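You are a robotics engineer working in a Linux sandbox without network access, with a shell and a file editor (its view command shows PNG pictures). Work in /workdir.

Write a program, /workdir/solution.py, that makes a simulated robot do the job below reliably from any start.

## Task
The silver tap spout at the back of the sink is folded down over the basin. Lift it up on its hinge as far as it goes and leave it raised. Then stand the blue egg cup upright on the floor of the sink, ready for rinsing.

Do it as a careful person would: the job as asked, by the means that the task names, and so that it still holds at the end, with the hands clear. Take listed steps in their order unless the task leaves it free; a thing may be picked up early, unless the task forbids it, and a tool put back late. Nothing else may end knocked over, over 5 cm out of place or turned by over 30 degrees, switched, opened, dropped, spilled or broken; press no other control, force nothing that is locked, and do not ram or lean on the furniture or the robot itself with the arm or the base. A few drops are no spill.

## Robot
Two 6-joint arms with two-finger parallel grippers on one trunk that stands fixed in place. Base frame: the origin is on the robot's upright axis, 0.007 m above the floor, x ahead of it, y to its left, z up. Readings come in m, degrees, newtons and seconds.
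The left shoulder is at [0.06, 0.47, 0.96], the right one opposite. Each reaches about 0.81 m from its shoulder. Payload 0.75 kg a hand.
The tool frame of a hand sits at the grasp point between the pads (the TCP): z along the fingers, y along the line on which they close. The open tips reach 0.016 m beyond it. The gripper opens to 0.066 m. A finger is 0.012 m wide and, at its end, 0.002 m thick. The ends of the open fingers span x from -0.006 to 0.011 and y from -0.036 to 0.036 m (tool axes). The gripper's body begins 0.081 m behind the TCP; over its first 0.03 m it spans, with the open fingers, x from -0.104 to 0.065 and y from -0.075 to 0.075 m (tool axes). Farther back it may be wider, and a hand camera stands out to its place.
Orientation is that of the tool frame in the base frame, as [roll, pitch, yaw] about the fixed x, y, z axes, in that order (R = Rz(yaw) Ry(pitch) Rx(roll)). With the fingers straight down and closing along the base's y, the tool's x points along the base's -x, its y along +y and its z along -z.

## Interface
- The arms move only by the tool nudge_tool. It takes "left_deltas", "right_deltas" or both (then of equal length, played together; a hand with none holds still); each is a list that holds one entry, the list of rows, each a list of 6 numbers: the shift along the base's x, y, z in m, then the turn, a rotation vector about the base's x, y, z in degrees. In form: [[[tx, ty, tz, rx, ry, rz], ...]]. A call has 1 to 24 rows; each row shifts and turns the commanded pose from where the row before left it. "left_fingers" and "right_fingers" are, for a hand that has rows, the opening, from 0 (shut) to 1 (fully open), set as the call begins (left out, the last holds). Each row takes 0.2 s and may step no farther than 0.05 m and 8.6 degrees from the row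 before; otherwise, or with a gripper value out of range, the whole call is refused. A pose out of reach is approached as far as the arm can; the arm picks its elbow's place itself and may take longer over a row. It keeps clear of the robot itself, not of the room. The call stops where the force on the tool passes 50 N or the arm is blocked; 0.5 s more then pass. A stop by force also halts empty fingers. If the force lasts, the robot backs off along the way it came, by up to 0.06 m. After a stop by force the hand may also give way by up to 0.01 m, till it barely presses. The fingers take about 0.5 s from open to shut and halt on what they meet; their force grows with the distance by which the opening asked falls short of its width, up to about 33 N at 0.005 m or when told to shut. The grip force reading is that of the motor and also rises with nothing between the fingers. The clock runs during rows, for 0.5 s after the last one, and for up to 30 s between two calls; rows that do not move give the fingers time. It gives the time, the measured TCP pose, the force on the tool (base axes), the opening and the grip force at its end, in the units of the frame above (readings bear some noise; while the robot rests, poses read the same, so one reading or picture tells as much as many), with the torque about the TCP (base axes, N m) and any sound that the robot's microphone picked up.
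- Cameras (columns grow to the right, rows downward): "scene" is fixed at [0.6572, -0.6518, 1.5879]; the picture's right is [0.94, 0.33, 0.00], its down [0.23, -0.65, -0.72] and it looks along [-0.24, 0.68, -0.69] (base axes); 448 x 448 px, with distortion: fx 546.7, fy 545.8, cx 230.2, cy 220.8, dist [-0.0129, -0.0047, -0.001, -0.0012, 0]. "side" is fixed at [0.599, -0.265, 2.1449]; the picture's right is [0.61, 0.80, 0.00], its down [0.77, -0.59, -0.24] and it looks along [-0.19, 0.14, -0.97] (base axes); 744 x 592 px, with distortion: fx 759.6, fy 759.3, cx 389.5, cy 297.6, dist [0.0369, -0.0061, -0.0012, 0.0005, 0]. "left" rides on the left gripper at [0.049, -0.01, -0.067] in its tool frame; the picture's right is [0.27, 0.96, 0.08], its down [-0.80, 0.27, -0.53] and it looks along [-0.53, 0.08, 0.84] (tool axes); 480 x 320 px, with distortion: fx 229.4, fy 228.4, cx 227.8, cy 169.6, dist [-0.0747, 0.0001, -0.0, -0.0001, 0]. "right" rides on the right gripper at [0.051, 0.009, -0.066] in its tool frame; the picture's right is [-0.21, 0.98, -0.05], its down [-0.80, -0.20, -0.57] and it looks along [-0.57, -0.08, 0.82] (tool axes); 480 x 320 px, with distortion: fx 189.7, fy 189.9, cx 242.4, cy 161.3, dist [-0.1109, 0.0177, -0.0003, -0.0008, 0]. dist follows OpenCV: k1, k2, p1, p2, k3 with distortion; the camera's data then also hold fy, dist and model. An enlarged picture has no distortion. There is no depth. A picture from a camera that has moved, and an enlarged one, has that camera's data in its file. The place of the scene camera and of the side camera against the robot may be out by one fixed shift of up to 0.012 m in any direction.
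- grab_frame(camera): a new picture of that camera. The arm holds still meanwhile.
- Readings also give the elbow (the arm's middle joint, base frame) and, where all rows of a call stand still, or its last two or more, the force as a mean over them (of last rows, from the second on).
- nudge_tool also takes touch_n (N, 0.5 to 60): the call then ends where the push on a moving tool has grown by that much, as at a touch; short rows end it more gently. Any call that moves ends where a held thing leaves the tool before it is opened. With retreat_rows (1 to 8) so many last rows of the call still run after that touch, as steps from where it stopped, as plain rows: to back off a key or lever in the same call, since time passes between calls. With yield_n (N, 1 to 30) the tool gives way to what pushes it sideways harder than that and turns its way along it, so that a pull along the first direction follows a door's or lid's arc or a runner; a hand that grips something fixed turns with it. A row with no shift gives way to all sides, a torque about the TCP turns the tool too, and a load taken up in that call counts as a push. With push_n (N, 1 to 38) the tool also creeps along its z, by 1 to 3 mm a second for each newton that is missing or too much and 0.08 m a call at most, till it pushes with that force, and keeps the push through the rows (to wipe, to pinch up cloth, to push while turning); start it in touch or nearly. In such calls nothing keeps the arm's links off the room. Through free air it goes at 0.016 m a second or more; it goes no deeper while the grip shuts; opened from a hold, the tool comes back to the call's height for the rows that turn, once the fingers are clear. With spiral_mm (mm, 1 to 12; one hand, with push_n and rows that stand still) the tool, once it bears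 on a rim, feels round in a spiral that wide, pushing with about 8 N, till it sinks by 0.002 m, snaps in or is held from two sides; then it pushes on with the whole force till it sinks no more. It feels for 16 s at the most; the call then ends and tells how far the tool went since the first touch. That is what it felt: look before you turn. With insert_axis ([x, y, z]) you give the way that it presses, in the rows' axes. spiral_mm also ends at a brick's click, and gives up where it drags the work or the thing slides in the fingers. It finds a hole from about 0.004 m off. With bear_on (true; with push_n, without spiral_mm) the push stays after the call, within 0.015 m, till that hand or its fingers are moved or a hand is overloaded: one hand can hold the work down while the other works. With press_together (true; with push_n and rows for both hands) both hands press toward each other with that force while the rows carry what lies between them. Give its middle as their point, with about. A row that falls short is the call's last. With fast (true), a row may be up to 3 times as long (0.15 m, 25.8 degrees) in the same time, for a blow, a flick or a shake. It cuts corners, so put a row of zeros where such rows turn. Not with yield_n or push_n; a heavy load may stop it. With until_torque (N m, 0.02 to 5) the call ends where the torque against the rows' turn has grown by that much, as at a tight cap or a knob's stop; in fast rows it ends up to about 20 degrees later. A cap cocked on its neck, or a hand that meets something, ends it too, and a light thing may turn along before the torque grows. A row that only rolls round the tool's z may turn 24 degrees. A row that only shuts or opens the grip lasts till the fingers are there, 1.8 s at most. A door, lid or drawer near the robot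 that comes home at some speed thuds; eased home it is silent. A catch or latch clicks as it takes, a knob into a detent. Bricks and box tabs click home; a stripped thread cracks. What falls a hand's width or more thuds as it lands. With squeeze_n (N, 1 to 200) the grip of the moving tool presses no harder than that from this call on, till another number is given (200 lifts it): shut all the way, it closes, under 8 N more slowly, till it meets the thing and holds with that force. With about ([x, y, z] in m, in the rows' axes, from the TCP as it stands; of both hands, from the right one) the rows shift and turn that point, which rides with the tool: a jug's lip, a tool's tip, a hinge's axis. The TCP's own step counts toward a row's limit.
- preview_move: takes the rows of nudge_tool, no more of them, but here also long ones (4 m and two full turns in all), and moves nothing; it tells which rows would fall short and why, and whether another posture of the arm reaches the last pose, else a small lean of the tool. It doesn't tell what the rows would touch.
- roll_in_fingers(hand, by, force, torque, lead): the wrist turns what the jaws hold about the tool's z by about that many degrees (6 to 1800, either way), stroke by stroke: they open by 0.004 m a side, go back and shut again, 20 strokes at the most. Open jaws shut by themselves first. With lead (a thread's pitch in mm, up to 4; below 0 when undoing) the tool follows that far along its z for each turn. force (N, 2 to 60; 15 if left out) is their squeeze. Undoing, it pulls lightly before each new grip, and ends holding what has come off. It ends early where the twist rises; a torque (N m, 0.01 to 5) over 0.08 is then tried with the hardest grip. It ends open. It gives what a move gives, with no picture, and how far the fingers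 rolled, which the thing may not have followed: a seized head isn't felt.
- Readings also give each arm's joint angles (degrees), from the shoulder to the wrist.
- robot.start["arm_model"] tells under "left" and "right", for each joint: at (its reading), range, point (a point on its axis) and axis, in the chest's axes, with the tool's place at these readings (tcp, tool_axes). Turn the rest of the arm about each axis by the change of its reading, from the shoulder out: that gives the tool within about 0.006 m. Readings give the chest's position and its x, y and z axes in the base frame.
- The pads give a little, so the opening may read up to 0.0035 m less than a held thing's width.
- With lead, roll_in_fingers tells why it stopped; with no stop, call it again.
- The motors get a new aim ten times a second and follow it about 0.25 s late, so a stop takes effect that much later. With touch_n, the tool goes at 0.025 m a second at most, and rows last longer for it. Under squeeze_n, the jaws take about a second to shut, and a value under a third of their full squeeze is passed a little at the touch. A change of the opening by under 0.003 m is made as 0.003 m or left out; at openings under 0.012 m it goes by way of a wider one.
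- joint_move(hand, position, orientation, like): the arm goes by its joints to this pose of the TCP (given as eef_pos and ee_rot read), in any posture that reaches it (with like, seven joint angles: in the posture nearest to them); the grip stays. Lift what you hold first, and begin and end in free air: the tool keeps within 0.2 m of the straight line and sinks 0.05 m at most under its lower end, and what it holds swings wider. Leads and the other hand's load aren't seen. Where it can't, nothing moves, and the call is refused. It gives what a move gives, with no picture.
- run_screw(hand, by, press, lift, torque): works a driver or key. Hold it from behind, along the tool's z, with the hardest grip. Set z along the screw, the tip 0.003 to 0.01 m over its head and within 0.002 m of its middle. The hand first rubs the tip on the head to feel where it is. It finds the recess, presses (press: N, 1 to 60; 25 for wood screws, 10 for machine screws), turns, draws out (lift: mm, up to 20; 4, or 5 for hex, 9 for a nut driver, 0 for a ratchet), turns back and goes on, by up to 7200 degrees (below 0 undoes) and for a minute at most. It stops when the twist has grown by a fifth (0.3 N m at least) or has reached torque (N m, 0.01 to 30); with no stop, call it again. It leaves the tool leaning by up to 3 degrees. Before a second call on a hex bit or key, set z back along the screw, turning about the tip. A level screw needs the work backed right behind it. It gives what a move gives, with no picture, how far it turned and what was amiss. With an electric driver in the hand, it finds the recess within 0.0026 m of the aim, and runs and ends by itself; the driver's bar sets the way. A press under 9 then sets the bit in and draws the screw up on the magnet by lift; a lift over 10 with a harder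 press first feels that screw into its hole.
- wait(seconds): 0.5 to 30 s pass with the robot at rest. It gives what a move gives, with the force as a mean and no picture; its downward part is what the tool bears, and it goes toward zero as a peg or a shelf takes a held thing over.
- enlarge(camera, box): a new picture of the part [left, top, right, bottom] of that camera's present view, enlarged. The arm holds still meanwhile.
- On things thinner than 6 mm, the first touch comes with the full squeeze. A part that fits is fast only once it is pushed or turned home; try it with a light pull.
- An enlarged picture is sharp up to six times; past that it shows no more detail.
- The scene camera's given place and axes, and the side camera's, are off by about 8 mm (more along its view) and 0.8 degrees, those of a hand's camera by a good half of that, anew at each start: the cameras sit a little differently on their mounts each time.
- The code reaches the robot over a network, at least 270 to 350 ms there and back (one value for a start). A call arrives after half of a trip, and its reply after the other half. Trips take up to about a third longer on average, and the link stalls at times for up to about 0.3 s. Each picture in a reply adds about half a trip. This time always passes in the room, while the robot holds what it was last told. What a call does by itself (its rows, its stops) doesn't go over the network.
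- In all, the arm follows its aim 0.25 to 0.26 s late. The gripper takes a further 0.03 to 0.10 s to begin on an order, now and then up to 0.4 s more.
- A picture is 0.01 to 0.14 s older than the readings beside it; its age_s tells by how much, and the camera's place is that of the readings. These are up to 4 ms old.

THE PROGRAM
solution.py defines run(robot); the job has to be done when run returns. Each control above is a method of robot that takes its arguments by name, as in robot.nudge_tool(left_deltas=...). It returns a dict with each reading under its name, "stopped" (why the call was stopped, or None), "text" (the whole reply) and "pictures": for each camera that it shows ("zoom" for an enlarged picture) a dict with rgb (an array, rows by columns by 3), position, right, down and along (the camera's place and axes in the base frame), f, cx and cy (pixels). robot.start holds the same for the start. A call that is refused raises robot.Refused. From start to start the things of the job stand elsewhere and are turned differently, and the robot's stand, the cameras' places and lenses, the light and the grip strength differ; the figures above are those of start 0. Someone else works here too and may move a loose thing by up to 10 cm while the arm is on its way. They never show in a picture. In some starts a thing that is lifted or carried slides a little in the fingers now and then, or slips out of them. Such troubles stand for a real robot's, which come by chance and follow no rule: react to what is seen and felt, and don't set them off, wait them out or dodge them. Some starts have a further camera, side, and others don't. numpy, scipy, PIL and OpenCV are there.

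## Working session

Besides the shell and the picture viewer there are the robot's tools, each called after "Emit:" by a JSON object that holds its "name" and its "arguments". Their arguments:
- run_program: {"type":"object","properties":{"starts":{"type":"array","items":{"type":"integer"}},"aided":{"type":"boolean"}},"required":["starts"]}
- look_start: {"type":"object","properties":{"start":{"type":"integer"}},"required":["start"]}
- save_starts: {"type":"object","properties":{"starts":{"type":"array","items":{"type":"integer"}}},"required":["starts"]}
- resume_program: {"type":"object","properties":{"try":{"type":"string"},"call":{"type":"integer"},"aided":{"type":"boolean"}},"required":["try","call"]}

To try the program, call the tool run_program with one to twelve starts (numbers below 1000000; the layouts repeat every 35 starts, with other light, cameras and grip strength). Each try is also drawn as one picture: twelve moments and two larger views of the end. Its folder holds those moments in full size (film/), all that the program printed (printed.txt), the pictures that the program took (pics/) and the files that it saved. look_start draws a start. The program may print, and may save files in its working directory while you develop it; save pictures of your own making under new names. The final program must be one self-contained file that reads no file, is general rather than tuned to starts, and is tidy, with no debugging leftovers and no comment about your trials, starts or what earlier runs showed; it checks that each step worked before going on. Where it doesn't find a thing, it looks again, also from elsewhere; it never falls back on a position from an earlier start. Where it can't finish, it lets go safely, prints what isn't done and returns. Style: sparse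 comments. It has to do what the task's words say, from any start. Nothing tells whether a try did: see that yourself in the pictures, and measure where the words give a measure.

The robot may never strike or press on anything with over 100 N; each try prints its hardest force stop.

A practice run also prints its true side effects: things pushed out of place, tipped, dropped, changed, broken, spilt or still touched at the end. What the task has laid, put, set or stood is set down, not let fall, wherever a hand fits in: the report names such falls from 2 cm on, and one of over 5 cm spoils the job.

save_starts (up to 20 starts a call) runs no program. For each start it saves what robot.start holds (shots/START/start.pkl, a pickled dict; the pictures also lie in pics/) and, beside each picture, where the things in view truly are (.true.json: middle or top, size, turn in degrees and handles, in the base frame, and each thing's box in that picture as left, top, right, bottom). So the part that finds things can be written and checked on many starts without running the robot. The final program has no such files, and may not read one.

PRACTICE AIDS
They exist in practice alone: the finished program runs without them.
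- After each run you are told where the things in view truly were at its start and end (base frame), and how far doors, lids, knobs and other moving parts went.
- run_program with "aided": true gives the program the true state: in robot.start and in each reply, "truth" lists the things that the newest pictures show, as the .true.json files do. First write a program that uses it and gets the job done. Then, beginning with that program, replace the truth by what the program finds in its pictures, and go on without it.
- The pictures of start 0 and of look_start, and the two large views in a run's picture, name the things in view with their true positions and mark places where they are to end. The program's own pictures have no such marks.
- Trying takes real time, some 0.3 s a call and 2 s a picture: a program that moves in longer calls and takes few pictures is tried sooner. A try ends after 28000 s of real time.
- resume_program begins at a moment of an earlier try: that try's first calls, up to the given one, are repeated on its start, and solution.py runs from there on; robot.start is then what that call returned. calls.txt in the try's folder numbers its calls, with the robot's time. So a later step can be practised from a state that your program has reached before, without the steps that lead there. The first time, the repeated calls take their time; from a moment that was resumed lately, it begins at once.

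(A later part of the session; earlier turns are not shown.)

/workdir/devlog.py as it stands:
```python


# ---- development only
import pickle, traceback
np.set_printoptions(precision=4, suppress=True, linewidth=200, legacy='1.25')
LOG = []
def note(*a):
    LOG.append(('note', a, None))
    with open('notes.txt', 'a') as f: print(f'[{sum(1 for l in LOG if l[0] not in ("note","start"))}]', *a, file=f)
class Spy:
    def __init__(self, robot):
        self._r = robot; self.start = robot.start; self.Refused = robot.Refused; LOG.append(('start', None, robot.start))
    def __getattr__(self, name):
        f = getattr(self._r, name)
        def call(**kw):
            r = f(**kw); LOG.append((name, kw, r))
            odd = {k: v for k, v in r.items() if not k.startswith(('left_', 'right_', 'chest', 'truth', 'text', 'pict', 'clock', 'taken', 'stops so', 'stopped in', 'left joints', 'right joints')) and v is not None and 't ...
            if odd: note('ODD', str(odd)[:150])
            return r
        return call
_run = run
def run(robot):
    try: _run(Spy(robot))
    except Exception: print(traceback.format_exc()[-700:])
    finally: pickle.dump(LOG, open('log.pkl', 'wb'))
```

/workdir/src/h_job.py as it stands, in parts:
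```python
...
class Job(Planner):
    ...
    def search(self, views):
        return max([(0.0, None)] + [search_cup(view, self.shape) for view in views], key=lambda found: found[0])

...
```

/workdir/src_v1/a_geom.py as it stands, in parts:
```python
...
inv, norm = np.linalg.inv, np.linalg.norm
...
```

Emit:
{"name": "run_program", "arguments": {"starts": [22,21,7,20]}}

```text
start 22: the program ran to its end; ended at 186 s after 106 calls; force stops 1, the hardest at 50 N; side effects: none; picture: runs/012_start22/film.png
truly, at the start (base frame, m): tap spout middle [0.673, -0.114, 0.888], turned to 52.0 degrees (shut 0.0, open 52.0); egg cup middle [0.376, 0.16, 0.894], turned -87.0 degrees; sink top [0.548, -0.087, 0.748], turned -88.0 degrees; right igniter button middle [0.446, 0.302, 0.861], slid to -0.0 (shut 0.0, open 0.003); right hob knob middle [0.427, 0.336, 0.861], turned to 0.0 degrees (shut 0.0, open 150.0); sink plug middle [0.559, -0.092, 0.757], turned -113.0 degrees; plug chain middle [0.632, -0.135, 0.772]; cutlery drawer middle [0.495, -0.101, 0.667], slid to 0.0 (shut 0.0, open 0.31); hand shower middle [0.706, 0.052, 0.916], turned -88.0 degrees
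truly, at the end (base frame, m): tap spout middle [0.708, -0.112, 0.962], turned to 0.0 degrees (shut 0.0, open 52.0); egg cup middle [0.571, -0.024, 0.778], turned -127.0 degrees; sink top [0.548, -0.087, 0.748], turned -88.0 degrees; left hob knob middle [0.42, 0.511, 0.861], turned to 0.0 degrees (shut 0.0, open 150.0); left igniter button middle [0.436, 0.548, 0.861], slid to -0.0 (shut 0.0, open 0.003); right hob knob middle [0.427, 0.336, 0.861], turned to 0.0 degrees (shut 0.0, open 150.0); right igniter button middle [0.446, 0.302, 0.861], slid to -0.0 (shut 0.0, open 0.003); wire clip middle [0.522, 0.491, 0.858], turned -88.0 degrees; pan support middle [0.574, 0.43, 0.886], turned -88.0 degrees
truly, parts that move: tap spout turns from 0 (shut) to 52 (open) degrees: 52 at the start, -0 to 52 on the way, 0 at the end; right igniter button slides from 0 (shut) to 3 (open) mm: -0 at the start, -0 to -0 on the way, -0 at the end; right hob knob turns from 0 (shut) to 150 (open) degrees: 0 at the start, 0 to 0 on the way, 0 at the end; cutlery drawer slides from 0 (shut) to 310 (open) mm: 0 at the start, 0 to 0 on the way, 0 at the end; left hob knob turns from 0 (shut) to 150 (open) degrees: 0 at the start, 0 to 0 on the way, 0 at the end; left igniter button slides from 0 (shut) to 3 (open) mm: -0 at the start, -0 to -0 on the way, -0 at the end; tap knob turns from 0 (shut) to 90 (open) degrees: -0 at the start, -0 to -0 on the way, -0 at the end; shower valve knob turns from 0 (shut) to 90 (open) degrees: 0 at the start, 0 to 0 on the way, 0 at the end
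Done: the spout is raised and the egg cup stands in the sink.

start 21: the program ran to its end; ended at 134 s after 79 calls; force stops 1, the hardest at 50 N; side effects: none; picture: runs/012_start21/film.png
truly, at the start (base frame, m): tap spout middle [0.717, -0.18, 0.894], turned to 52.0 degrees (shut 0.0, open 52.0); egg cup middle [0.474, 0.073, 0.899], turned 75.0 degrees; sink top [0.592, -0.158, 0.754], turned -86.0 degrees; right igniter button middle [0.477, 0.227, 0.867], slid to -0.0 (shut 0.0, open 0.003); right hob knob middle [0.456, 0.261, 0.867], turned to 0.0 degrees (shut 0.0, open 150.0); left hob knob middle [0.443, 0.436, 0.867], turned to 0.0 degrees (shut 0.0, open 150.0)
truly, at the end (base frame, m): tap spout middle [0.752, -0.178, 0.968], turned to 0.0 degrees (shut 0.0, open 52.0); egg cup middle [0.593, -0.099, 0.783], turned 84.0 degrees; sink top [0.592, -0.158, 0.754], turned -86.0 degrees; left hob knob middle [0.443, 0.436, 0.867], turned to 0.0 degrees (shut 0.0, open 150.0); left igniter button middle [0.458, 0.473, 0.867], slid to -0.0 (shut 0.0, open 0.003); right hob knob middle [0.456, 0.261, 0.867], turned to 0.0 degrees (shut 0.0, open 150.0); wire clip middle [0.545, 0.419, 0.864], turned -86.0 degrees
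truly, parts that move: tap spout turns from 0 (shut) to 52 (open) degrees: 52 at the start, -0 to 52 on the way, 0 at the end; right igniter button slides from 0 (shut) to 3 (open) mm: -0 at the start, -0 to -0 on the way, -0 at the end; right hob knob turns from 0 (shut) to 150 (open) degrees: 0 at the start, 0 to 0 on the way, 0 at the end; left hob knob turns from 0 (shut) to 150 (open) degrees: 0 at the start, 0 to 0 on the way, 0 at the end; left igniter button slides from 0 (shut) to 3 (open) mm: -0 at the start, -0 to -0 on the way, -0 at the end; cutlery drawer slides from 0 (shut) to 310 (open) mm: 0 at the start, 0 to 0 on the way, 0 at the end; tap knob turns from 0 (shut) to 90 (open) degrees: -0 at the start, -0 to -0 on the way, -0 at the end; shower valve knob turns from 0 (shut) to 90 (open) degrees: 0 at the start, 0 to 0 on the way, 0 at the end
Done: the spout is raised and the egg cup stands in the sink.

start 7: the program ran to its end; ended at 129 s after 75 calls; force stops 1, the hardest at 50 N; side effects: none; picture: runs/012_start7/film.png
truly, at the start (base frame, m): tap spout middle [0.653, -0.201, 0.898], turned to 52.0 degrees (shut 0.0, open 52.0); egg cup middle [0.366, 0.061, 0.903], turned -78.0 degrees; sink top [0.53, -0.167, 0.758], turned -91.0 degrees; right igniter button middle [0.453, 0.228, 0.871], slid to -0.0 (shut 0.0, open 0.003); right hob knob middle [0.436, 0.264, 0.871], turned to 0.0 degrees (shut 0.0, open 150.0); sink plug middle [0.541, -0.172, 0.766], turned -116.0 degrees; plug chain middle [0.612, -0.221, 0.782]; tap knob middle [0.743, -0.274, 0.901], turned to -0.0 degrees (shut 0.0, open 90.0); hand shower middle [0.696, -0.037, 0.925], turned -91.0 degrees; cutlery drawer middle [0.476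, -0.178, 0.677], slid to 0.0 (shut 0.0, open 0.31)
truly, at the end (base frame, m): tap spout middle [0.688, -0.202, 0.972], turned to 0.0 degrees (shut 0.0, open 52.0); egg cup middle [0.534, -0.105, 0.787], turned -68.0 degrees; sink top [0.53, -0.167, 0.758], turned -91.0 degrees; left hob knob middle [0.439, 0.439, 0.871], turned to 0.0 degrees (shut 0.0, open 150.0); left igniter button middle [0.458, 0.474, 0.871], slid to -0.0 (shut 0.0, open 0.003); right hob knob middle [0.436, 0.264, 0.871], turned to 0.0 degrees (shut 0.0, open 150.0); wire clip middle [0.54, 0.411, 0.867], turned -91.0 degrees; right igniter button middle [0.453, 0.228, 0.871], slid to -0.0 (shut 0.0, open 0.003)
truly, parts that move: tap spout turns from 0 (shut) to 52 (open) degrees: 52 at the start, -0 to 52 on the way, 0 at the end; right igniter button slides from 0 (shut) to 3 (open) mm: -0 at the start, -0 to -0 on the way, -0 at the end; right hob knob turns from 0 (shut) to 150 (open) degrees: 0 at the start, 0 to 0 on the way, 0 at the end; tap knob turns from 0 (shut) to 90 (open) degrees: -0 at the start, -0 to -0 on the way, -0 at the end; cutlery drawer slides from 0 (shut) to 310 (open) mm: 0 at the start, 0 to 0 on the way, 0 at the end; left hob knob turns from 0 (shut) to 150 (open) degrees: 0 at the start, 0 to 0 on the way, 0 at the end; left igniter button slides from 0 (shut) to 3 (open) mm: -0 at the start, -0 to -0 on the way, -0 at the end; shower valve knob turns from 0 (shut) to 90 (open) degrees: 0 at the start, 0 to 0 on the way, 0 at the end
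Done: the spout is raised and the egg cup stands in the sink.

start 20: the program ran to its end; ended at 130 s after 79 calls; force stops 1, the hardest at 50 N; side effects: none; picture: runs/012_start20/film.png
truly, at the start (base frame, m): tap spout middle [0.631, -0.118, 0.901], turned to 52.0 degrees (shut 0.0, open 52.0); egg cup middle [0.315, 0.129, 0.909], turned 72.0 degrees; sink top [0.506, -0.096, 0.761], turned -86.0 degrees; right igniter button middle [0.39, 0.289, 0.874], slid to -0.0 (shut 0.0, open 0.003); right hob knob middle [0.369, 0.323, 0.874], turned to 0.0 degrees (shut 0.0, open 150.0); sink plug middle [0.517, -0.1, 0.77], turned -111.0 degrees; hand shower middle [0.658, 0.049, 0.929], turned -86.0 degrees; plug chain middle [0.591, -0.141, 0.785]; tap knob middle [0.727, -0.182, 0.904], turned to -0.0 degrees (shut 0.0, open 90.0); pan support middle [0.513, 0.422, 0.899], turned -86.0 degrees; cutlery drawer middle [0.453, -0.112, 0.68], slid to 0.0 (shut 0.0, open 0.31)
truly, at the end (base frame, m): tap spout middle [0.666, -0.116, 0.975], turned to 0.0 degrees (shut 0.0, open 52.0); egg cup middle [0.565, -0.051, 0.793], turned 17.0 degrees; sink top [0.506, -0.096, 0.761], turned -86.0 degrees; left hob knob middle [0.356, 0.497, 0.874], turned to 0.0 degrees (shut 0.0, open 150.0); left igniter button middle [0.371, 0.534, 0.874], slid to -0.0 (shut 0.0, open 0.003); right hob knob middle [0.369, 0.323, 0.874], turned to 0.0 degrees (shut 0.0, open 150.0); wire clip middle [0.458, 0.48, 0.871], turned -86.0 degrees; right igniter button middle [0.39, 0.289, 0.874], slid to -0.0 (shut 0.0, open 0.003); pan support middle [0.513, 0.422, 0.899], turned -86.0 degrees
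truly, parts that move: tap spout turns from 0 (shut) to 52 (open) degrees: 52 at the start, -0 to 52 on the way, 0 at the end; right igniter button slides from 0 (shut) to 3 (open) mm: -0 at the start, -0 to -0 on the way, -0 at the end; right hob knob turns from 0 (shut) to 150 (open) degrees: 0 at the start, 0 to 0 on the way, 0 at the end; tap knob turns from 0 (shut) to 90 (open) degrees: -0 at the start, -0 to -0 on the way, -0 at the end; cutlery drawer slides from 0 (shut) to 310 (open) mm: 0 at the start, 0 to 0 on the way, 0 at the end; left hob knob turns from 0 (shut) to 150 (open) degrees: 0 at the start, 0 to 0 on the way, 0 at the end; left igniter button slides from 0 (shut) to 3 (open) mm: -0 at the start, -0 to -0 on the way, -0 at the end; shower valve knob turns from 0 (shut) to 90 (open) degrees: 0 at the start, 0 to 0 on the way, 0 at the end
Done: the spout is raised and the egg cup stands in the sink.
```

```bash
cd /workdir && cat > arcsum.sh <<'E'
#!/bin/sh
for d in runs/$1_*; do echo ${d#runs/} $(grep -E ' arc |pinched' $d/notes.txt | awk '/pinched/{printf "P%.1f ", $3*1000; next}{printf "%d:%s ", $3, $5}') "|" $(grep held $d/notes.txt | grep -v ODD | awk '{print $3*1000}' ); grep ODD $d/notes.txt | cut -c1-110; done
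E
chmod +x arcsum.sh; ./arcsum.sh 012; grep -E ' arc |pinched' runs/012_start22/notes.txt | head -n 24 | cut -c1-110
```

```text
012_start20 P24.4 2:2 7:3 11:2 15:2 19:2 23:2 27:3 31:2 34:3 37:3 40:4 42:5 43:5 45:6 45:6 45:9 | 43.2 43.2 43.2
[35] ODD {'stopped': 'stopped in row 2 (right hand): the force on the tool passed its limit at 50 N (the readi
012_start21 P24.5 0:2 0:5 0:8 1:11 3:13 6:14 12:15 17:14 24:13 29:11 36:10 40:8 43:8 44:6 44:7 | 40.3 40 40
[34] ODD {'stopped': 'stopped in row 2 (right hand): the force on the tool passed its limit at 50 N (the readi
012_start22 P25.8 0:2 0:5 0:8 0:11 0:14 2:16 10:18 P25.8 3:2 3:5 3:8 4:11 5:13 7:15 11:17 20:17 30:14 38:11 42:8 44:7 47:7 49:6 50:6 50:8 | 44.9 44.9 44.9
[27] ODD {'stopped': 'stopped in row 2 (right hand): the arm was blocked (hand on something outside); the comm
[28] ODD {'stopped': 'stopped in row 4 (right hand): the arm was blocked (hand on something outside); the comm
[29] ODD {'stopped': 'stopped in row 4 (right hand): the held thing left the tool; the commanded pose is now t
[50] ODD {'stopped': 'stopped in row 2 (right hand): the arm was blocked (hand on something outside); the comm
[51] ODD {'stopped': 'stopped in row 4 (right hand): the arm was blocked (hand on something outside); the comm
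[59] ODD {'stopped': 'stopped in row 2 (right hand): the force on the tool passed its limit at 50 N (the readi
012_start7 P23.5 0:2 0:5 0:8 1:11 2:13 2:15 5:18 13:19 23:16 33:13 41:10 42:8 45:8 47:7 48:7 | 41.5 41.5 41.5
[26] ODD {'stopped': 'stopped in row 2 (right hand): the arm was blocked (hand on something outside); the comm
[27] ODD {'stopped': 'stopped in row 4 (right hand): the arm was blocked (hand on something outside); the comm
[28] ODD {'stopped': 'stopped in row 4 (right hand): the arm was blocked (hand on something outside); the comm
[34] ODD {'stopped': 'stopped in row 2 (right hand): the force on the tool passed its limit at 50 N (the readi
[21] pinched 0.0258 [-0.0728  2.6068  0.5042]
[22]   arc 0.2 f 2 [  6.3   6.5 -14.6] 0.0258 129.2 -29.0 [-0.2  0.6 -0. ]
[23]   arc 0.2 f 5 [ -4.   -1.8 -17.8] 0.0258 129.5 -29.0 [-0.3  0.9 -0. ]
[24]   arc 0.2 f 8 [ -4.7   0.  -20.9] 0.0258 129.6 -28.9 [-0.3  1.  -0.1]
[25]   arc 0.4 f 11 [ -7.7  -3.9 -23.3] 0.0258 129.5 -28.9 [ 0.1  1.  -0.2]
[26]   arc 0.9 f 14 [ -7.8  -3.6 -28. ] 0.0261 129.5 -28.7 [ 0.7  0.9 -0.6]
[27]   arc 2.8 f 16 [-3.7 -2.9  0.9] 0.0264 129.3 -29.0 [ 1.4  0.6 -0.8]
[28]   arc 10.9 f 18 [ 5.2  2.8 -0.3] 0.0264 126.5 -30.2 [ 1.8 -0.6 -1.5]
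[43] pinched 0.0258 [0.169  2.6584 1.08  ]
[44]   arc 3.1 f 2 [  1.4   6.3 -14.5] 0.0258 129.0 -28.8 [0.  0.5 0.2]
[45]   arc 3.2 f 5 [ -8.2  -5.2 -16.7] 0.0258 128.9 -28.9 [-0.   0.8  0.1]
[46]   arc 3.6 f 8 [-13.   -4.8 -19.4] 0.0258 128.9 -28.7 [ 0.7  1.1 -0.4]
[47]   arc 4.2 f 11 [-20.5 -11.  -19.6] 0.0258 128.8 -28.7 [ 1.3  1.  -0.7]
[48]   arc 5.6 f 13 [-11.8  -2.5 -25.4] 0.0258 128.4 -28.7 [ 1.5  0.7 -1. ]
[49]   arc 7.2 f 15 [-15.5  -5.5 -28.5] 0.0261 127.6 -28.9 [ 1.6  0.3 -1. ]
[50]   arc 11.4 f 17 [-0.6  1.1  0.2] 0.0261 125.7 -29.2 [ 1.6 -0.1 -1.2]
[51]   arc 20.1 f 17 [5.5 4.8 0.3] 0.0261 121.6 -29.6 [ 1.6 -1.1 -1.5]
[52]   arc 30.1 f 14 [ -2.7   5.1 -27.5] 0.0264 117.8 -30.0 [ 1.8 -0.8 -1.4]
[53]   arc 38.1 f 11 [-24.3 -13.4 -12.1] 0.0264 115.4 -30.5 [ 1.4 -0.3 -0.6]
[54]   arc 42.6 f 8 [-32.1 -19.8 -10.2] 0.0264 115.3 -30.2 [ 0.9  0.5 -0.3]
[55]   arc 44.9 f 7 [-34.5 -19.5  -9.2] 0.0267 115.5 -30.3 [ 1.   0.4 -0.3]
[56]   arc 47.5 f 7 [-34.7 -21.   -8.2] 0.0267 115.4 -30.3 [ 0.7  0.7 -0.2]
[57]   arc 49.3 f 6 [-36.1 -20.6  -6.8] 0.0267 115.1 -30.3 [ 0.8  0.5 -0.4]
[58]   arc 50.3 f 6 [-41.1 -24.   -5.5] 0.0267 115.0 -30.1 [ 0.7  0.7 -0.3]
```

```bash
cd /workdir && grep -E ' arc ' runs/012_start20/notes.txt | sed -n '2p;5p;8,20p' | cut -c1-110;  grep -E ' arc ' runs/012_start21/notes.txt | sed -n '4,20p' | cut -c1-110; cat > errs.py <<'E'
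import sys,glob,re,numpy as np
for run in sys.argv[1:]:
    E=[]
    for d in glob.glob(f'/workdir/runs/{run}_*'):
        for l in open(d+'/notes.txt'):
            m=re.search(r'move r (\d+) \[(.*?)\] err \[(.*?)\]',l)
            if m and float(m[2].split()[2])<0.35: E.append((int(m[1]),np.linalg.norm(np.array(m[3].split(),float))))
    E=np.array(E);n=len(glob.glob(f'/workdir/runs/{run}_*'))
    print(run,*[f'rows {lo}-{hi}: {m.sum()/n:.1f}/run {np.percentile(E[m,1],[50,90,100]).round(1)}' for lo,hi in((1,1),(2,11),(12,99)) for m in [(E[:,0]>=lo)&(E[:,0]<=hi)]])
E
python3 errs.py 010 012
```

```text
[21]   arc 7.8 f 3 [-2.3  1.9 -8.2] 0.0241 129.0 -30.1 [ 0.2  0.1 -0.4]
[24]   arc 19.6 f 2 [ -3.   -2.2 -10.5] 0.0241 128.7 -30.4 [ 0.4  0.2 -0. ]
[27]   arc 31.1 f 2 [-15.9 -13.8  -5.8] 0.024 128.4 -30.8 [ 0.1  0.3 -0.2]
[28]   arc 34.2 f 3 [-17.1 -14.7  -5.2] 0.0238 128.5 -30.7 [-0.   0.7 -0. ]
[29]   arc 37.1 f 3 [-20.1 -13.8  -6.6] 0.0238 128.4 -30.8 [ 0.2  0.6 -0.1]
[30]   arc 40.6 f 4 [-20.3 -16.2  -6.3] 0.0238 128.2 -31.0 [ 0.6  0.4 -0.2]
[31]   arc 42.4 f 5 [-21.9 -15.4  -7.2] 0.0241 128.2 -30.9 [ 0.6  0.5 -0.2]
[32]   arc 43.7 f 5 [-20.7 -15.9  -9.7] 0.0241 128.0 -31.0 [ 0.5  0.7 -0.1]
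[33]   arc 45.8 f 6 [-22.  -17.1  -9.5] 0.0237 128.0 -31.2 [0.3 0.4 0. ]
[34]   arc 45.9 f 6 [-37.3 -25.3  -9.4] 0.0229 128.0 -31.1 [-0.6  0.9  0.1]
[35]   arc 45.9 f 9 [-5.8 -4.1 -0.5] 0.0226 127.7 -31.1 [-0.8  1.4 -0.4]
[23]   arc 1.6 f 11 [ -4.6   0.4 -20.9] 0.0245 129.6 -29.4 [ 0.4  0.4 -0.4]
[24]   arc 3.4 f 13 [ -2.3   3.4 -24.4] 0.0241 128.5 -29.8 [ 0.5  0.1 -0.2]
[25]   arc 6.6 f 14 [  3.9   7.5 -27.9] 0.0241 126.3 -29.6 [ 0.4 -0.3 -0.7]
[26]   arc 12.0 f 15 [  4.5   7.  -28.6] 0.0241 122.8 -30.2 [ 0.5 -0.9 -0.7]
[27]   arc 17.6 f 14 [  5.1   8.6 -27.5] 0.0238 118.2 -30.7 [ 0.8 -1.2 -0.7]
[28]   arc 24.2 f 13 [  6.6   7.1 -24.3] 0.023 114.6 -31.3 [ 0.5 -0.8 -0.4]
[29]   arc 29.0 f 11 [-15.5  -0.6 -13.2] 0.0234 112.3 -31.3 [ 1.5 -0.4 -0.6]
[30]   arc 36.4 f 10 [-16.4  -7.7  -7.2] 0.0238 111.9 -32.2 [ 0.2 -0.5  0.1]
[31]   arc 40.5 f 8 [-19.7 -10.   -5.5] 0.0238 113.3 -32.0 [ 0.4 -0.1  0.2]
[32]   arc 43.6 f 8 [-21.9 -11.4  -4.7] 0.0234 113.0 -32.2 [ 0.1 -0.3  0.3]
[33]   arc 44.7 f 6 [-34.5 -16.9  -0.9] 0.0234 112.7 -32.3 [0.1 0.2 0. ]
[34]   arc 44.8 f 7 [-2.8  0.6  2.6] 0.0234 111.9 -32.0 [ 0.2  0.7 -0.3]
010 rows 1-1: 8.8/run [ 2.7 10.  26.5] rows 2-11: 7.8/run [ 4.2 10.7 29.1] rows 12-99: 7.5/run [ 6.  17.  27.2]
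012 rows 1-1: 5.0/run [2.1 3.3 5.5] rows 2-11: 7.5/run [ 2.4 15.6 19. ] rows 12-99: 7.2/run [2.  4.1 5. ]
```

```bash
cd /workdir && ls && wc -l src/*.py && cat build.sh edit.py brief.sh arcsum.sh
```

```text
__pycache__
an1.pkl
an1.py
an2.py
an3.py
an4.py
an5.py
an6.py
arc2.py
arcs.py
arcsum.sh
brief.sh
build.sh
bundle.pkl
bundle.py
core.py
cupshape.py
dev.py
devlog.py
edit.py
errs.py
exp1.py
exp2.py
exp3.py
explore_common.py
fingers.pkl
fingers.py
fingers2.pkl
fingers2.py
geo.py
lags.npy
lags.py
lags2.py
lib0.py
pics
pics.py
poses.npy
posture.pkl
posture.py
replay.py
runs
shots
solution.py
src
src_v1
start0
stiff.py
stiff2.py
t.py
t10.py
v
   63 src/a_geom.py
  138 src/b_view.py
  126 src/c_sink.py
   73 src/d_room.py
  147 src/e_cup.py
  210 src/f_arm.py
  129 src/g_plan.py
  276 src/h_job.py
 1162 total
#!/bin/sh
# build.sh dev [extra.py] | build.sh final
cd /workdir
if [ "$1" = final ]; then cat src/*.py | grep -v '#DEV' > solution.py; else cat src/*.py $2 devlog.py > solution.py; fi
python3 -m py_compile solution.py && wc -l solution.py
def sub(p,a,b):
    p='/workdir/src/'+p; s=open(p).read(); assert s.count(a)==1,(p,a,s.count(a)); open(p,'w').write(s.replace(a,b))
def block(p,start,end,new):
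    """replace from start up to (not including) end"""
    p='/workdir/src/'+p; s=open(p).read(); assert s.count(start)==1,(start,s.count(start)); i=s.index(start); j=s.index(end,i+1) if end else len(s)
    open(p,'w').write(s[:i]+new+s[j:])
#!/bin/sh
# brief.sh RUN [pattern]
for d in runs/$1_start*; do echo "== $d: $(tail -n1 $d/printed.txt | cut -c1-150)"; grep -E "${2:-ODD|calib|spout v|cup afar|grasp|held|stand}" $d/notes.txt | cut -c1-170; done
#!/bin/sh
for d in runs/$1_*; do echo ${d#runs/} $(grep -E ' arc |pinched' $d/notes.txt | awk '/pinched/{printf "P%.1f ", $3*1000; next}{printf "%d:%s ", $3, $5}') "|" $(grep held $d/notes.txt | grep -v ODD | awk '{print $3*1000}' ); grep ODD $d/notes.txt | cut -c1-110; done
```

```bash
cd /workdir && cat src/a_geom.py src/f_arm.py
```

```text
"""Raise the folding tap spout, then stand the egg cup on the floor of the sink."""
import copy
import itertools
import re

import cv2
import numpy as np
from scipy.sparse.csgraph import dijkstra
from scipy.spatial.transform import Rotation

DEG = np.pi / 180
X, Y, Z = np.eye(3)
inv, norm = np.linalg.inv, np.linalg.norm


def unit(v):
    return v / np.maximum(np.linalg.norm(v, axis=-1, keepdims=True), 1e-12)


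def turn(rotvec):
    return Rotation.from_rotvec(rotvec).as_matrix()


def about(axis, angle):
    cross = np.cross(np.eye(3), axis)
    angle = np.asarray(angle, float)[..., None, None]
    return np.eye(3) + np.sin(angle) * cross + (1 - np.cos(angle)) * (cross @ cross)


def turn_between(start, end):
    return Rotation.from_matrix(end[:3, :3] @ start[:3, :3].T).as_rotvec()


def pose(position=(0, 0, 0), axes=np.eye(3)):
    position = np.asarray(position, float)
    T = np.zeros(np.broadcast_shapes(position.shape[:-1], axes.shape[:-2]) + (4, 4))
    T[..., :3, :3], T[..., :3, 3], T[..., 3, 3] = axes, position, 1
    return T


def twist(x):
    return pose(x[..., :3], turn(x[..., 3:6]))


def shifted(T, by):
    return pose(by) @ T


def apart(a, b):
    return norm((a - b)[..., :3, 3], axis=-1)


def between(start, end, count):
    share = np.arange(1, count + 1)[:, None] / count
    return pose(start[:3, 3] + share * (end - start)[:3, 3], turn(share * turn_between(start, end)) @ start[:3, :3])


def apply(T, points):
    return np.asarray(points) @ T[:3, :3].T + T[:3, 3]


def grid(*axes):
    return np.stack(np.meshgrid(*axes, indexing="ij"), -1).reshape(-1, len(axes))


# ---------------------------------------------------------------- the arms

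UPPER_ARM, UPPER_BEND, FOREARM, HAND_LENGTH, FULL_OPENING = 0.30585, 0.19595, 0.30, 0.1998, 0.066
TOOL_ON_WRIST = turn(Y * np.pi / 2)
TUCKED = np.array([-42, 113, 0, 109]) * DEG
JOINT_SAG = np.array([0, -1.55, -0.3, 0, 0, 0]) * DEG
JOINT_FRICTION = np.array([0.13, 1.15, 0.4, 0.12, 0.17, 0.13]) * DEG
JOINT_STIFFNESS = 155
FINGER_BALLS = np.array([[0.003, 0.035, 0.010, 0.007], [0.001, 0.040, -0.006, 0.012], [0, 0.045, -0.026, 0.019],
                         [-0.002, 0.052, -0.055, 0.027], [-0.002, 0.049, -0.088, 0.030],
                         [0.053, 0.012, -0.072, 0.018]])
HAND_BALLS = np.vstack([FINGER_BALLS, FINGER_BALLS * [1, -1, 1, 1], [-0.080, 0, -0.115, 0.036],
                        [-0.040, 0, -0.115, 0.025], [0, 0, -0.125, 0.040], [0, 0, -0.165, 0.035]])
ARM_RADII = np.r_[np.full(6, 0.04), 0.05, 0.062, 0.065, np.full(4, 0.045)]


class Stuck(Exception):
    """The job can't go on."""


def tool_axes(heading, tilt):
    """Fingers down, then tilted toward the heading; they close on a level line."""
    return about(Z, heading) @ about(Y, np.pi - np.asarray(tilt))


def backed(T, by):
    return T @ pose(-by * Z)


class Linkage:
    def __init__(self, shoulder):
        self.shoulder = shoulder

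    def elbow(self, q):
        return self.shoulder + about(Z, q[..., 0]) @ about(Y, q[..., 1] + UPPER_BEND) @ Z * UPPER_ARM

    def forearm(self, q):
        return about(Z, q[..., 0]) @ about(Y, q[..., 1] + q[..., 2] - np.pi / 2)

    def tool(self, q):
        forearm = self.forearm(q)
        axes = forearm @ about(X, q[..., 3]) @ about(Y, q[..., 4]) @ about(X, q[..., 5]) @ TOOL_ON_WRIST
        return pose(self.elbow(q) + FOREARM * forearm @ X + HAND_LENGTH * axes @ Z, axes)

    def wrist(self, T):
        return T[..., :3, 3] - HAND_LENGTH * T[..., :3, 2]

    def bearing(self, points):
        way = points - self.shoulder
        return np.arctan2(way[..., 1], way[..., 0])

    def joints(self, T):
        x, y, z = np.moveaxis(self.wrist(T) - self.shoulder, -1, 0)
        span = np.clip(np.sqrt(x * x + y * y + z * z), 0.05, UPPER_ARM + FOREARM - 1e-6)
        rise = np.arccos((UPPER_ARM ** 2 + span ** 2 - FOREARM ** 2) / (2 * UPPER_ARM * span))
        fold = np.arccos((span ** 2 - UPPER_ARM ** 2 - FOREARM ** 2) / (2 * UPPER_ARM * FOREARM))
        q = np.stack([np.arctan2(y, x), np.arctan2(np.hypot(x, y), z) - rise - UPPER_BEND, fold + UPPER_BEND], -1)
        W = np.swapaxes(self.forearm(q), -1, -2) @ T[..., :3, :3] @ TOOL_ON_WRIST.T
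        return np.concatenate([q, np.stack([np.arctan2(W[..., 1, 0], -W[..., 2, 0]),
                                            np.arccos(np.clip(W[..., 0, 0], -1, 1)),
                                            np.arctan2(W[..., 0, 1], W[..., 0, 2])], -1)], -1)

    def ease(self, T):
        """1 or more well within reach and joint ranges, 0 at their edge or at a straight wrist."""
        q, reach = self.joints(T) / DEG, self.wrist(T) - self.shoulder
        return np.min([(0.600 - norm(reach, axis=-1)) / 0.025, (norm(reach[..., :2], axis=-1) - 0.07) / 0.04,
                       (66 - q[..., 1]) / 8, (160 - q[..., 2]) / 8, (q[..., 4] - 10) / 16, (124 - q[..., 4]) / 6,
                       (168 - np.abs(q[..., 3])) / 20, (168 - np.abs(q[..., 5])) / 20], 0)

    def balls(self, T, load=()):
        """Centres and radii of balls that cover the open hand, its load and the arm."""
        hand = np.vstack([HAND_BALLS, *load])
        on_hand = hand[:, :3] @ np.swapaxes(T[..., :3, :3], -1, -2) + T[..., None, :3, 3]
        elbow = self.elbow(self.joints(T))
        links = [np.linspace(self.wrist(T), elbow, 9, axis=-2), np.linspace(elbow, self.shoulder, 4, False, axis=-2)]
        return np.concatenate([on_hand, *links], -2), np.r_[hand[:, 3], ARM_RADII]


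class Arm(Linkage):
    """An arm in the sink's frame. Its joints stand at their readings plus offset; aim is what they were told."""

    def __init__(self, robot, side, sink):
        self.robot, self.side, self.reply = robot, side, robot.start
        self.as_read = Linkage(np.add(self.reply["chest position"], self.reply["arm_model"][side]["point"][1]))
        super().__init__((self.as_read.shoulder - sink[:3]) @ about(Z, sink[3]))
        self.offset = np.r_[-sink[3], np.zeros(5)]
        self.aim, self.calibrated = self.led(self.readings, 0), False
        view = View(self.reply["pictures"][side])
        self.mount = inv(self.as_read.tool(self.readings)) @ view.T
        self.last_view = self.placed(view)

    def read(self, name):
        return np.array(self.reply[f"{self.side}_{name}"])

    @property
    def readings(self):
        axes = Rotation.from_euler("xyz", self.read("ee_rot"), degrees=True).as_matrix()
        return self.as_read.joints(pose(self.read("eef_pos"), axes))

    @property
    def now(self):
        return self.tool(self.readings + self.offset)

    def placed(self, view):
        view.clear = clear_of_fingers(view, self.mount, self.read("grip_width"))
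        return view.at(self.now @ self.mount)

    def look(self):
        self.last_view = self.placed(View(self.robot.grab_frame(camera=self.side)["pictures"][self.side]))
        return self.last_view

    def calibrate(self, views, readings):
        """Fits the camera's mount, the shoulder's place and the joints' offsets to views of the sink."""
        mount = fit_mount(views, self.mount)
        if mount is None:
            return
        for view in views:
            view.clear = clear_of_fingers(view, mount, FULL_OPENING)

        def cameras(x):
            return [Linkage(x[..., :3]).tool(q + x[..., 3:9]) @ pose(axes=turn(x[..., 9:])) @ mount for q in readings]

        prior = np.r_[self.shoulder, self.offset, 0, 0, 0]
        sigma = np.r_[0.01, 0.01, 0.008, np.array([0.9, 0.6, 0.7, 2, 1.5, 1.7, 0.2, 0.2, 0.2]) * DEG]
        guesses = prior + 1.2 * sigma * np.random.default_rng(0).normal(size=(8000, len(prior)))
        x, agree = fit_seals(views, cameras, guesses, prior, sigma)
        note('calib', agree, len(views), (x - prior)[:3] * 1e3, ((x - prior)[3:] / DEG).round(1))  #DEV
        if agree > 30 * len(views):
            self.shoulder, self.offset, self.mount = x[:3], x[3:9], pose(axes=turn(x[9:])) @ mount
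            self.calibrated = True

    def command(self, aims, rest=0, **options):
        """Runs through commanded joint angles; False if the robot ended that early."""
        poses, steps = self.as_read.tool(np.array([self.aim, *aims])), []
        for a, b in zip(poses, poses[1:]):
            row = np.r_[(b - a)[:3, 3], turn_between(a, b) / DEG]
            count = int(max(norm(row[:3]) / 0.045, norm(row[3:]) / 8)) + 1
            steps += [(row / count).tolist()] * count
        steps += [[0.0] * 6] * rest
        for first in range(0, len(steps), 24):
            self.reply = self.robot.nudge_tool(**{f"{self.side}_deltas": [steps[first:first + 24]]}, **options)
            short = [text for key, text in self.reply.items() if key.startswith(f"{self.side} hand")]
            row = re.search(r"row (\d+)", str(short))
            if self.reply["stopped"]:
                self.aim = self.readings
                return False
            if row:
                T = poses[0]
                for step in np.array(steps[:first + int(row[1])]):
                    T = pose(T[:3, 3] + step[:3], turn(step[3:] * DEG) @ T[:3, :3])
                self.aim = self.as_read.joints(T)
                return False
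        self.aim = [self.aim, *aims][-1]
        return True

    def led(self, q, way):
        """The command that brings the joints to q against sag and friction, moving each that way (-1 to 1)."""
        reach = norm((self.wrist(self.tool(q)) - self.shoulder)[:2])
        return q + (JOINT_SAG + way * JOINT_FRICTION) * [1, reach / 0.5, 1, 1, 1, 1]

    def slack(self):
        """Where the command lies within each joint's friction, from -1 to 1."""
        middle, upper = self.led(self.readings, 0), self.led(self.readings, 1)
        return np.clip((self.aim - middle) / (upper - middle), -1, 1)

    def follow(self, path):
        """Moves through free air; where the joints come to rest then tells what their command truly is."""
        way, before, reversal, aims = self.slack(), self.readings, self.readings, []
        for q in self.joints(np.array(path)) - self.offset:
            moves = np.abs(q - before) > 0.1 * DEG
            reversal = np.where(moves & (way * (q - before) < 0), before, reversal)
            way, before = np.where(moves, np.sign(q - before), way), np.where(moves, q, before)
            aims.append(self.led(q, way))
        if not self.command(aims, rest=1):
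            return False
        self.aim = self.led(self.readings, np.where(way * (self.readings - reversal) > 0.1 * DEG, way, self.slack()))
        note('   move', self.side[0], len(aims), self.now[:3, 3], 'err', ((self.now - path[-1])[:3, 3] * 1e3).round(1), (turn_between(path[-1], self.now) / DEG).round(1), 'q', (self.readings / DEG).round())  #DEV
        return True

    def straight(self, goal, step=0.01):
        return self.follow(between(self.now, goal, int(apart(self.now, goal) / step) + 1))

    def settle(self, goal, within):
        for _ in range(5):
            if not within < apart(self.now, goal) < 0.035 or not self.follow([goal]):
                break
        return apart(self.now, goal) < within + 0.004

    def press(self, start, shift, force):
        """Takes a short step from that pose and bears on with that force, whether the hand can follow or not."""
        q = self.joints(shifted(start, shift))
        levers = (self.tool(q + 1e-4 * np.eye(6)) - self.tool(q))[:, :3, 3] / 1e-4
        way = np.clip((q - self.joints(start)) / (0.05 * DEG), -1, 1)
        aim = self.led(q - self.offset, way) + levers @ force / JOINT_STIFFNESS
        return self.command([(self.aim + aim) / 2, aim])

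    def relax(self):
        self.command([self.led(self.readings, self.slack())])

    def grip(self, squeeze):
        """Shuts the fingers with that force, or opens them at 0, and gives the opening."""
        self.command([], 2, squeeze_n=squeeze or 200, **{f"{self.side}_fingers": 0.0 if squeeze else 1.0})
        for _ in range(4):
            before = self.read("grip_width")
            self.command([], 1)
            if abs(self.read("grip_width") - before) < 0.0005:
                break
        return self.read("grip_width")
```

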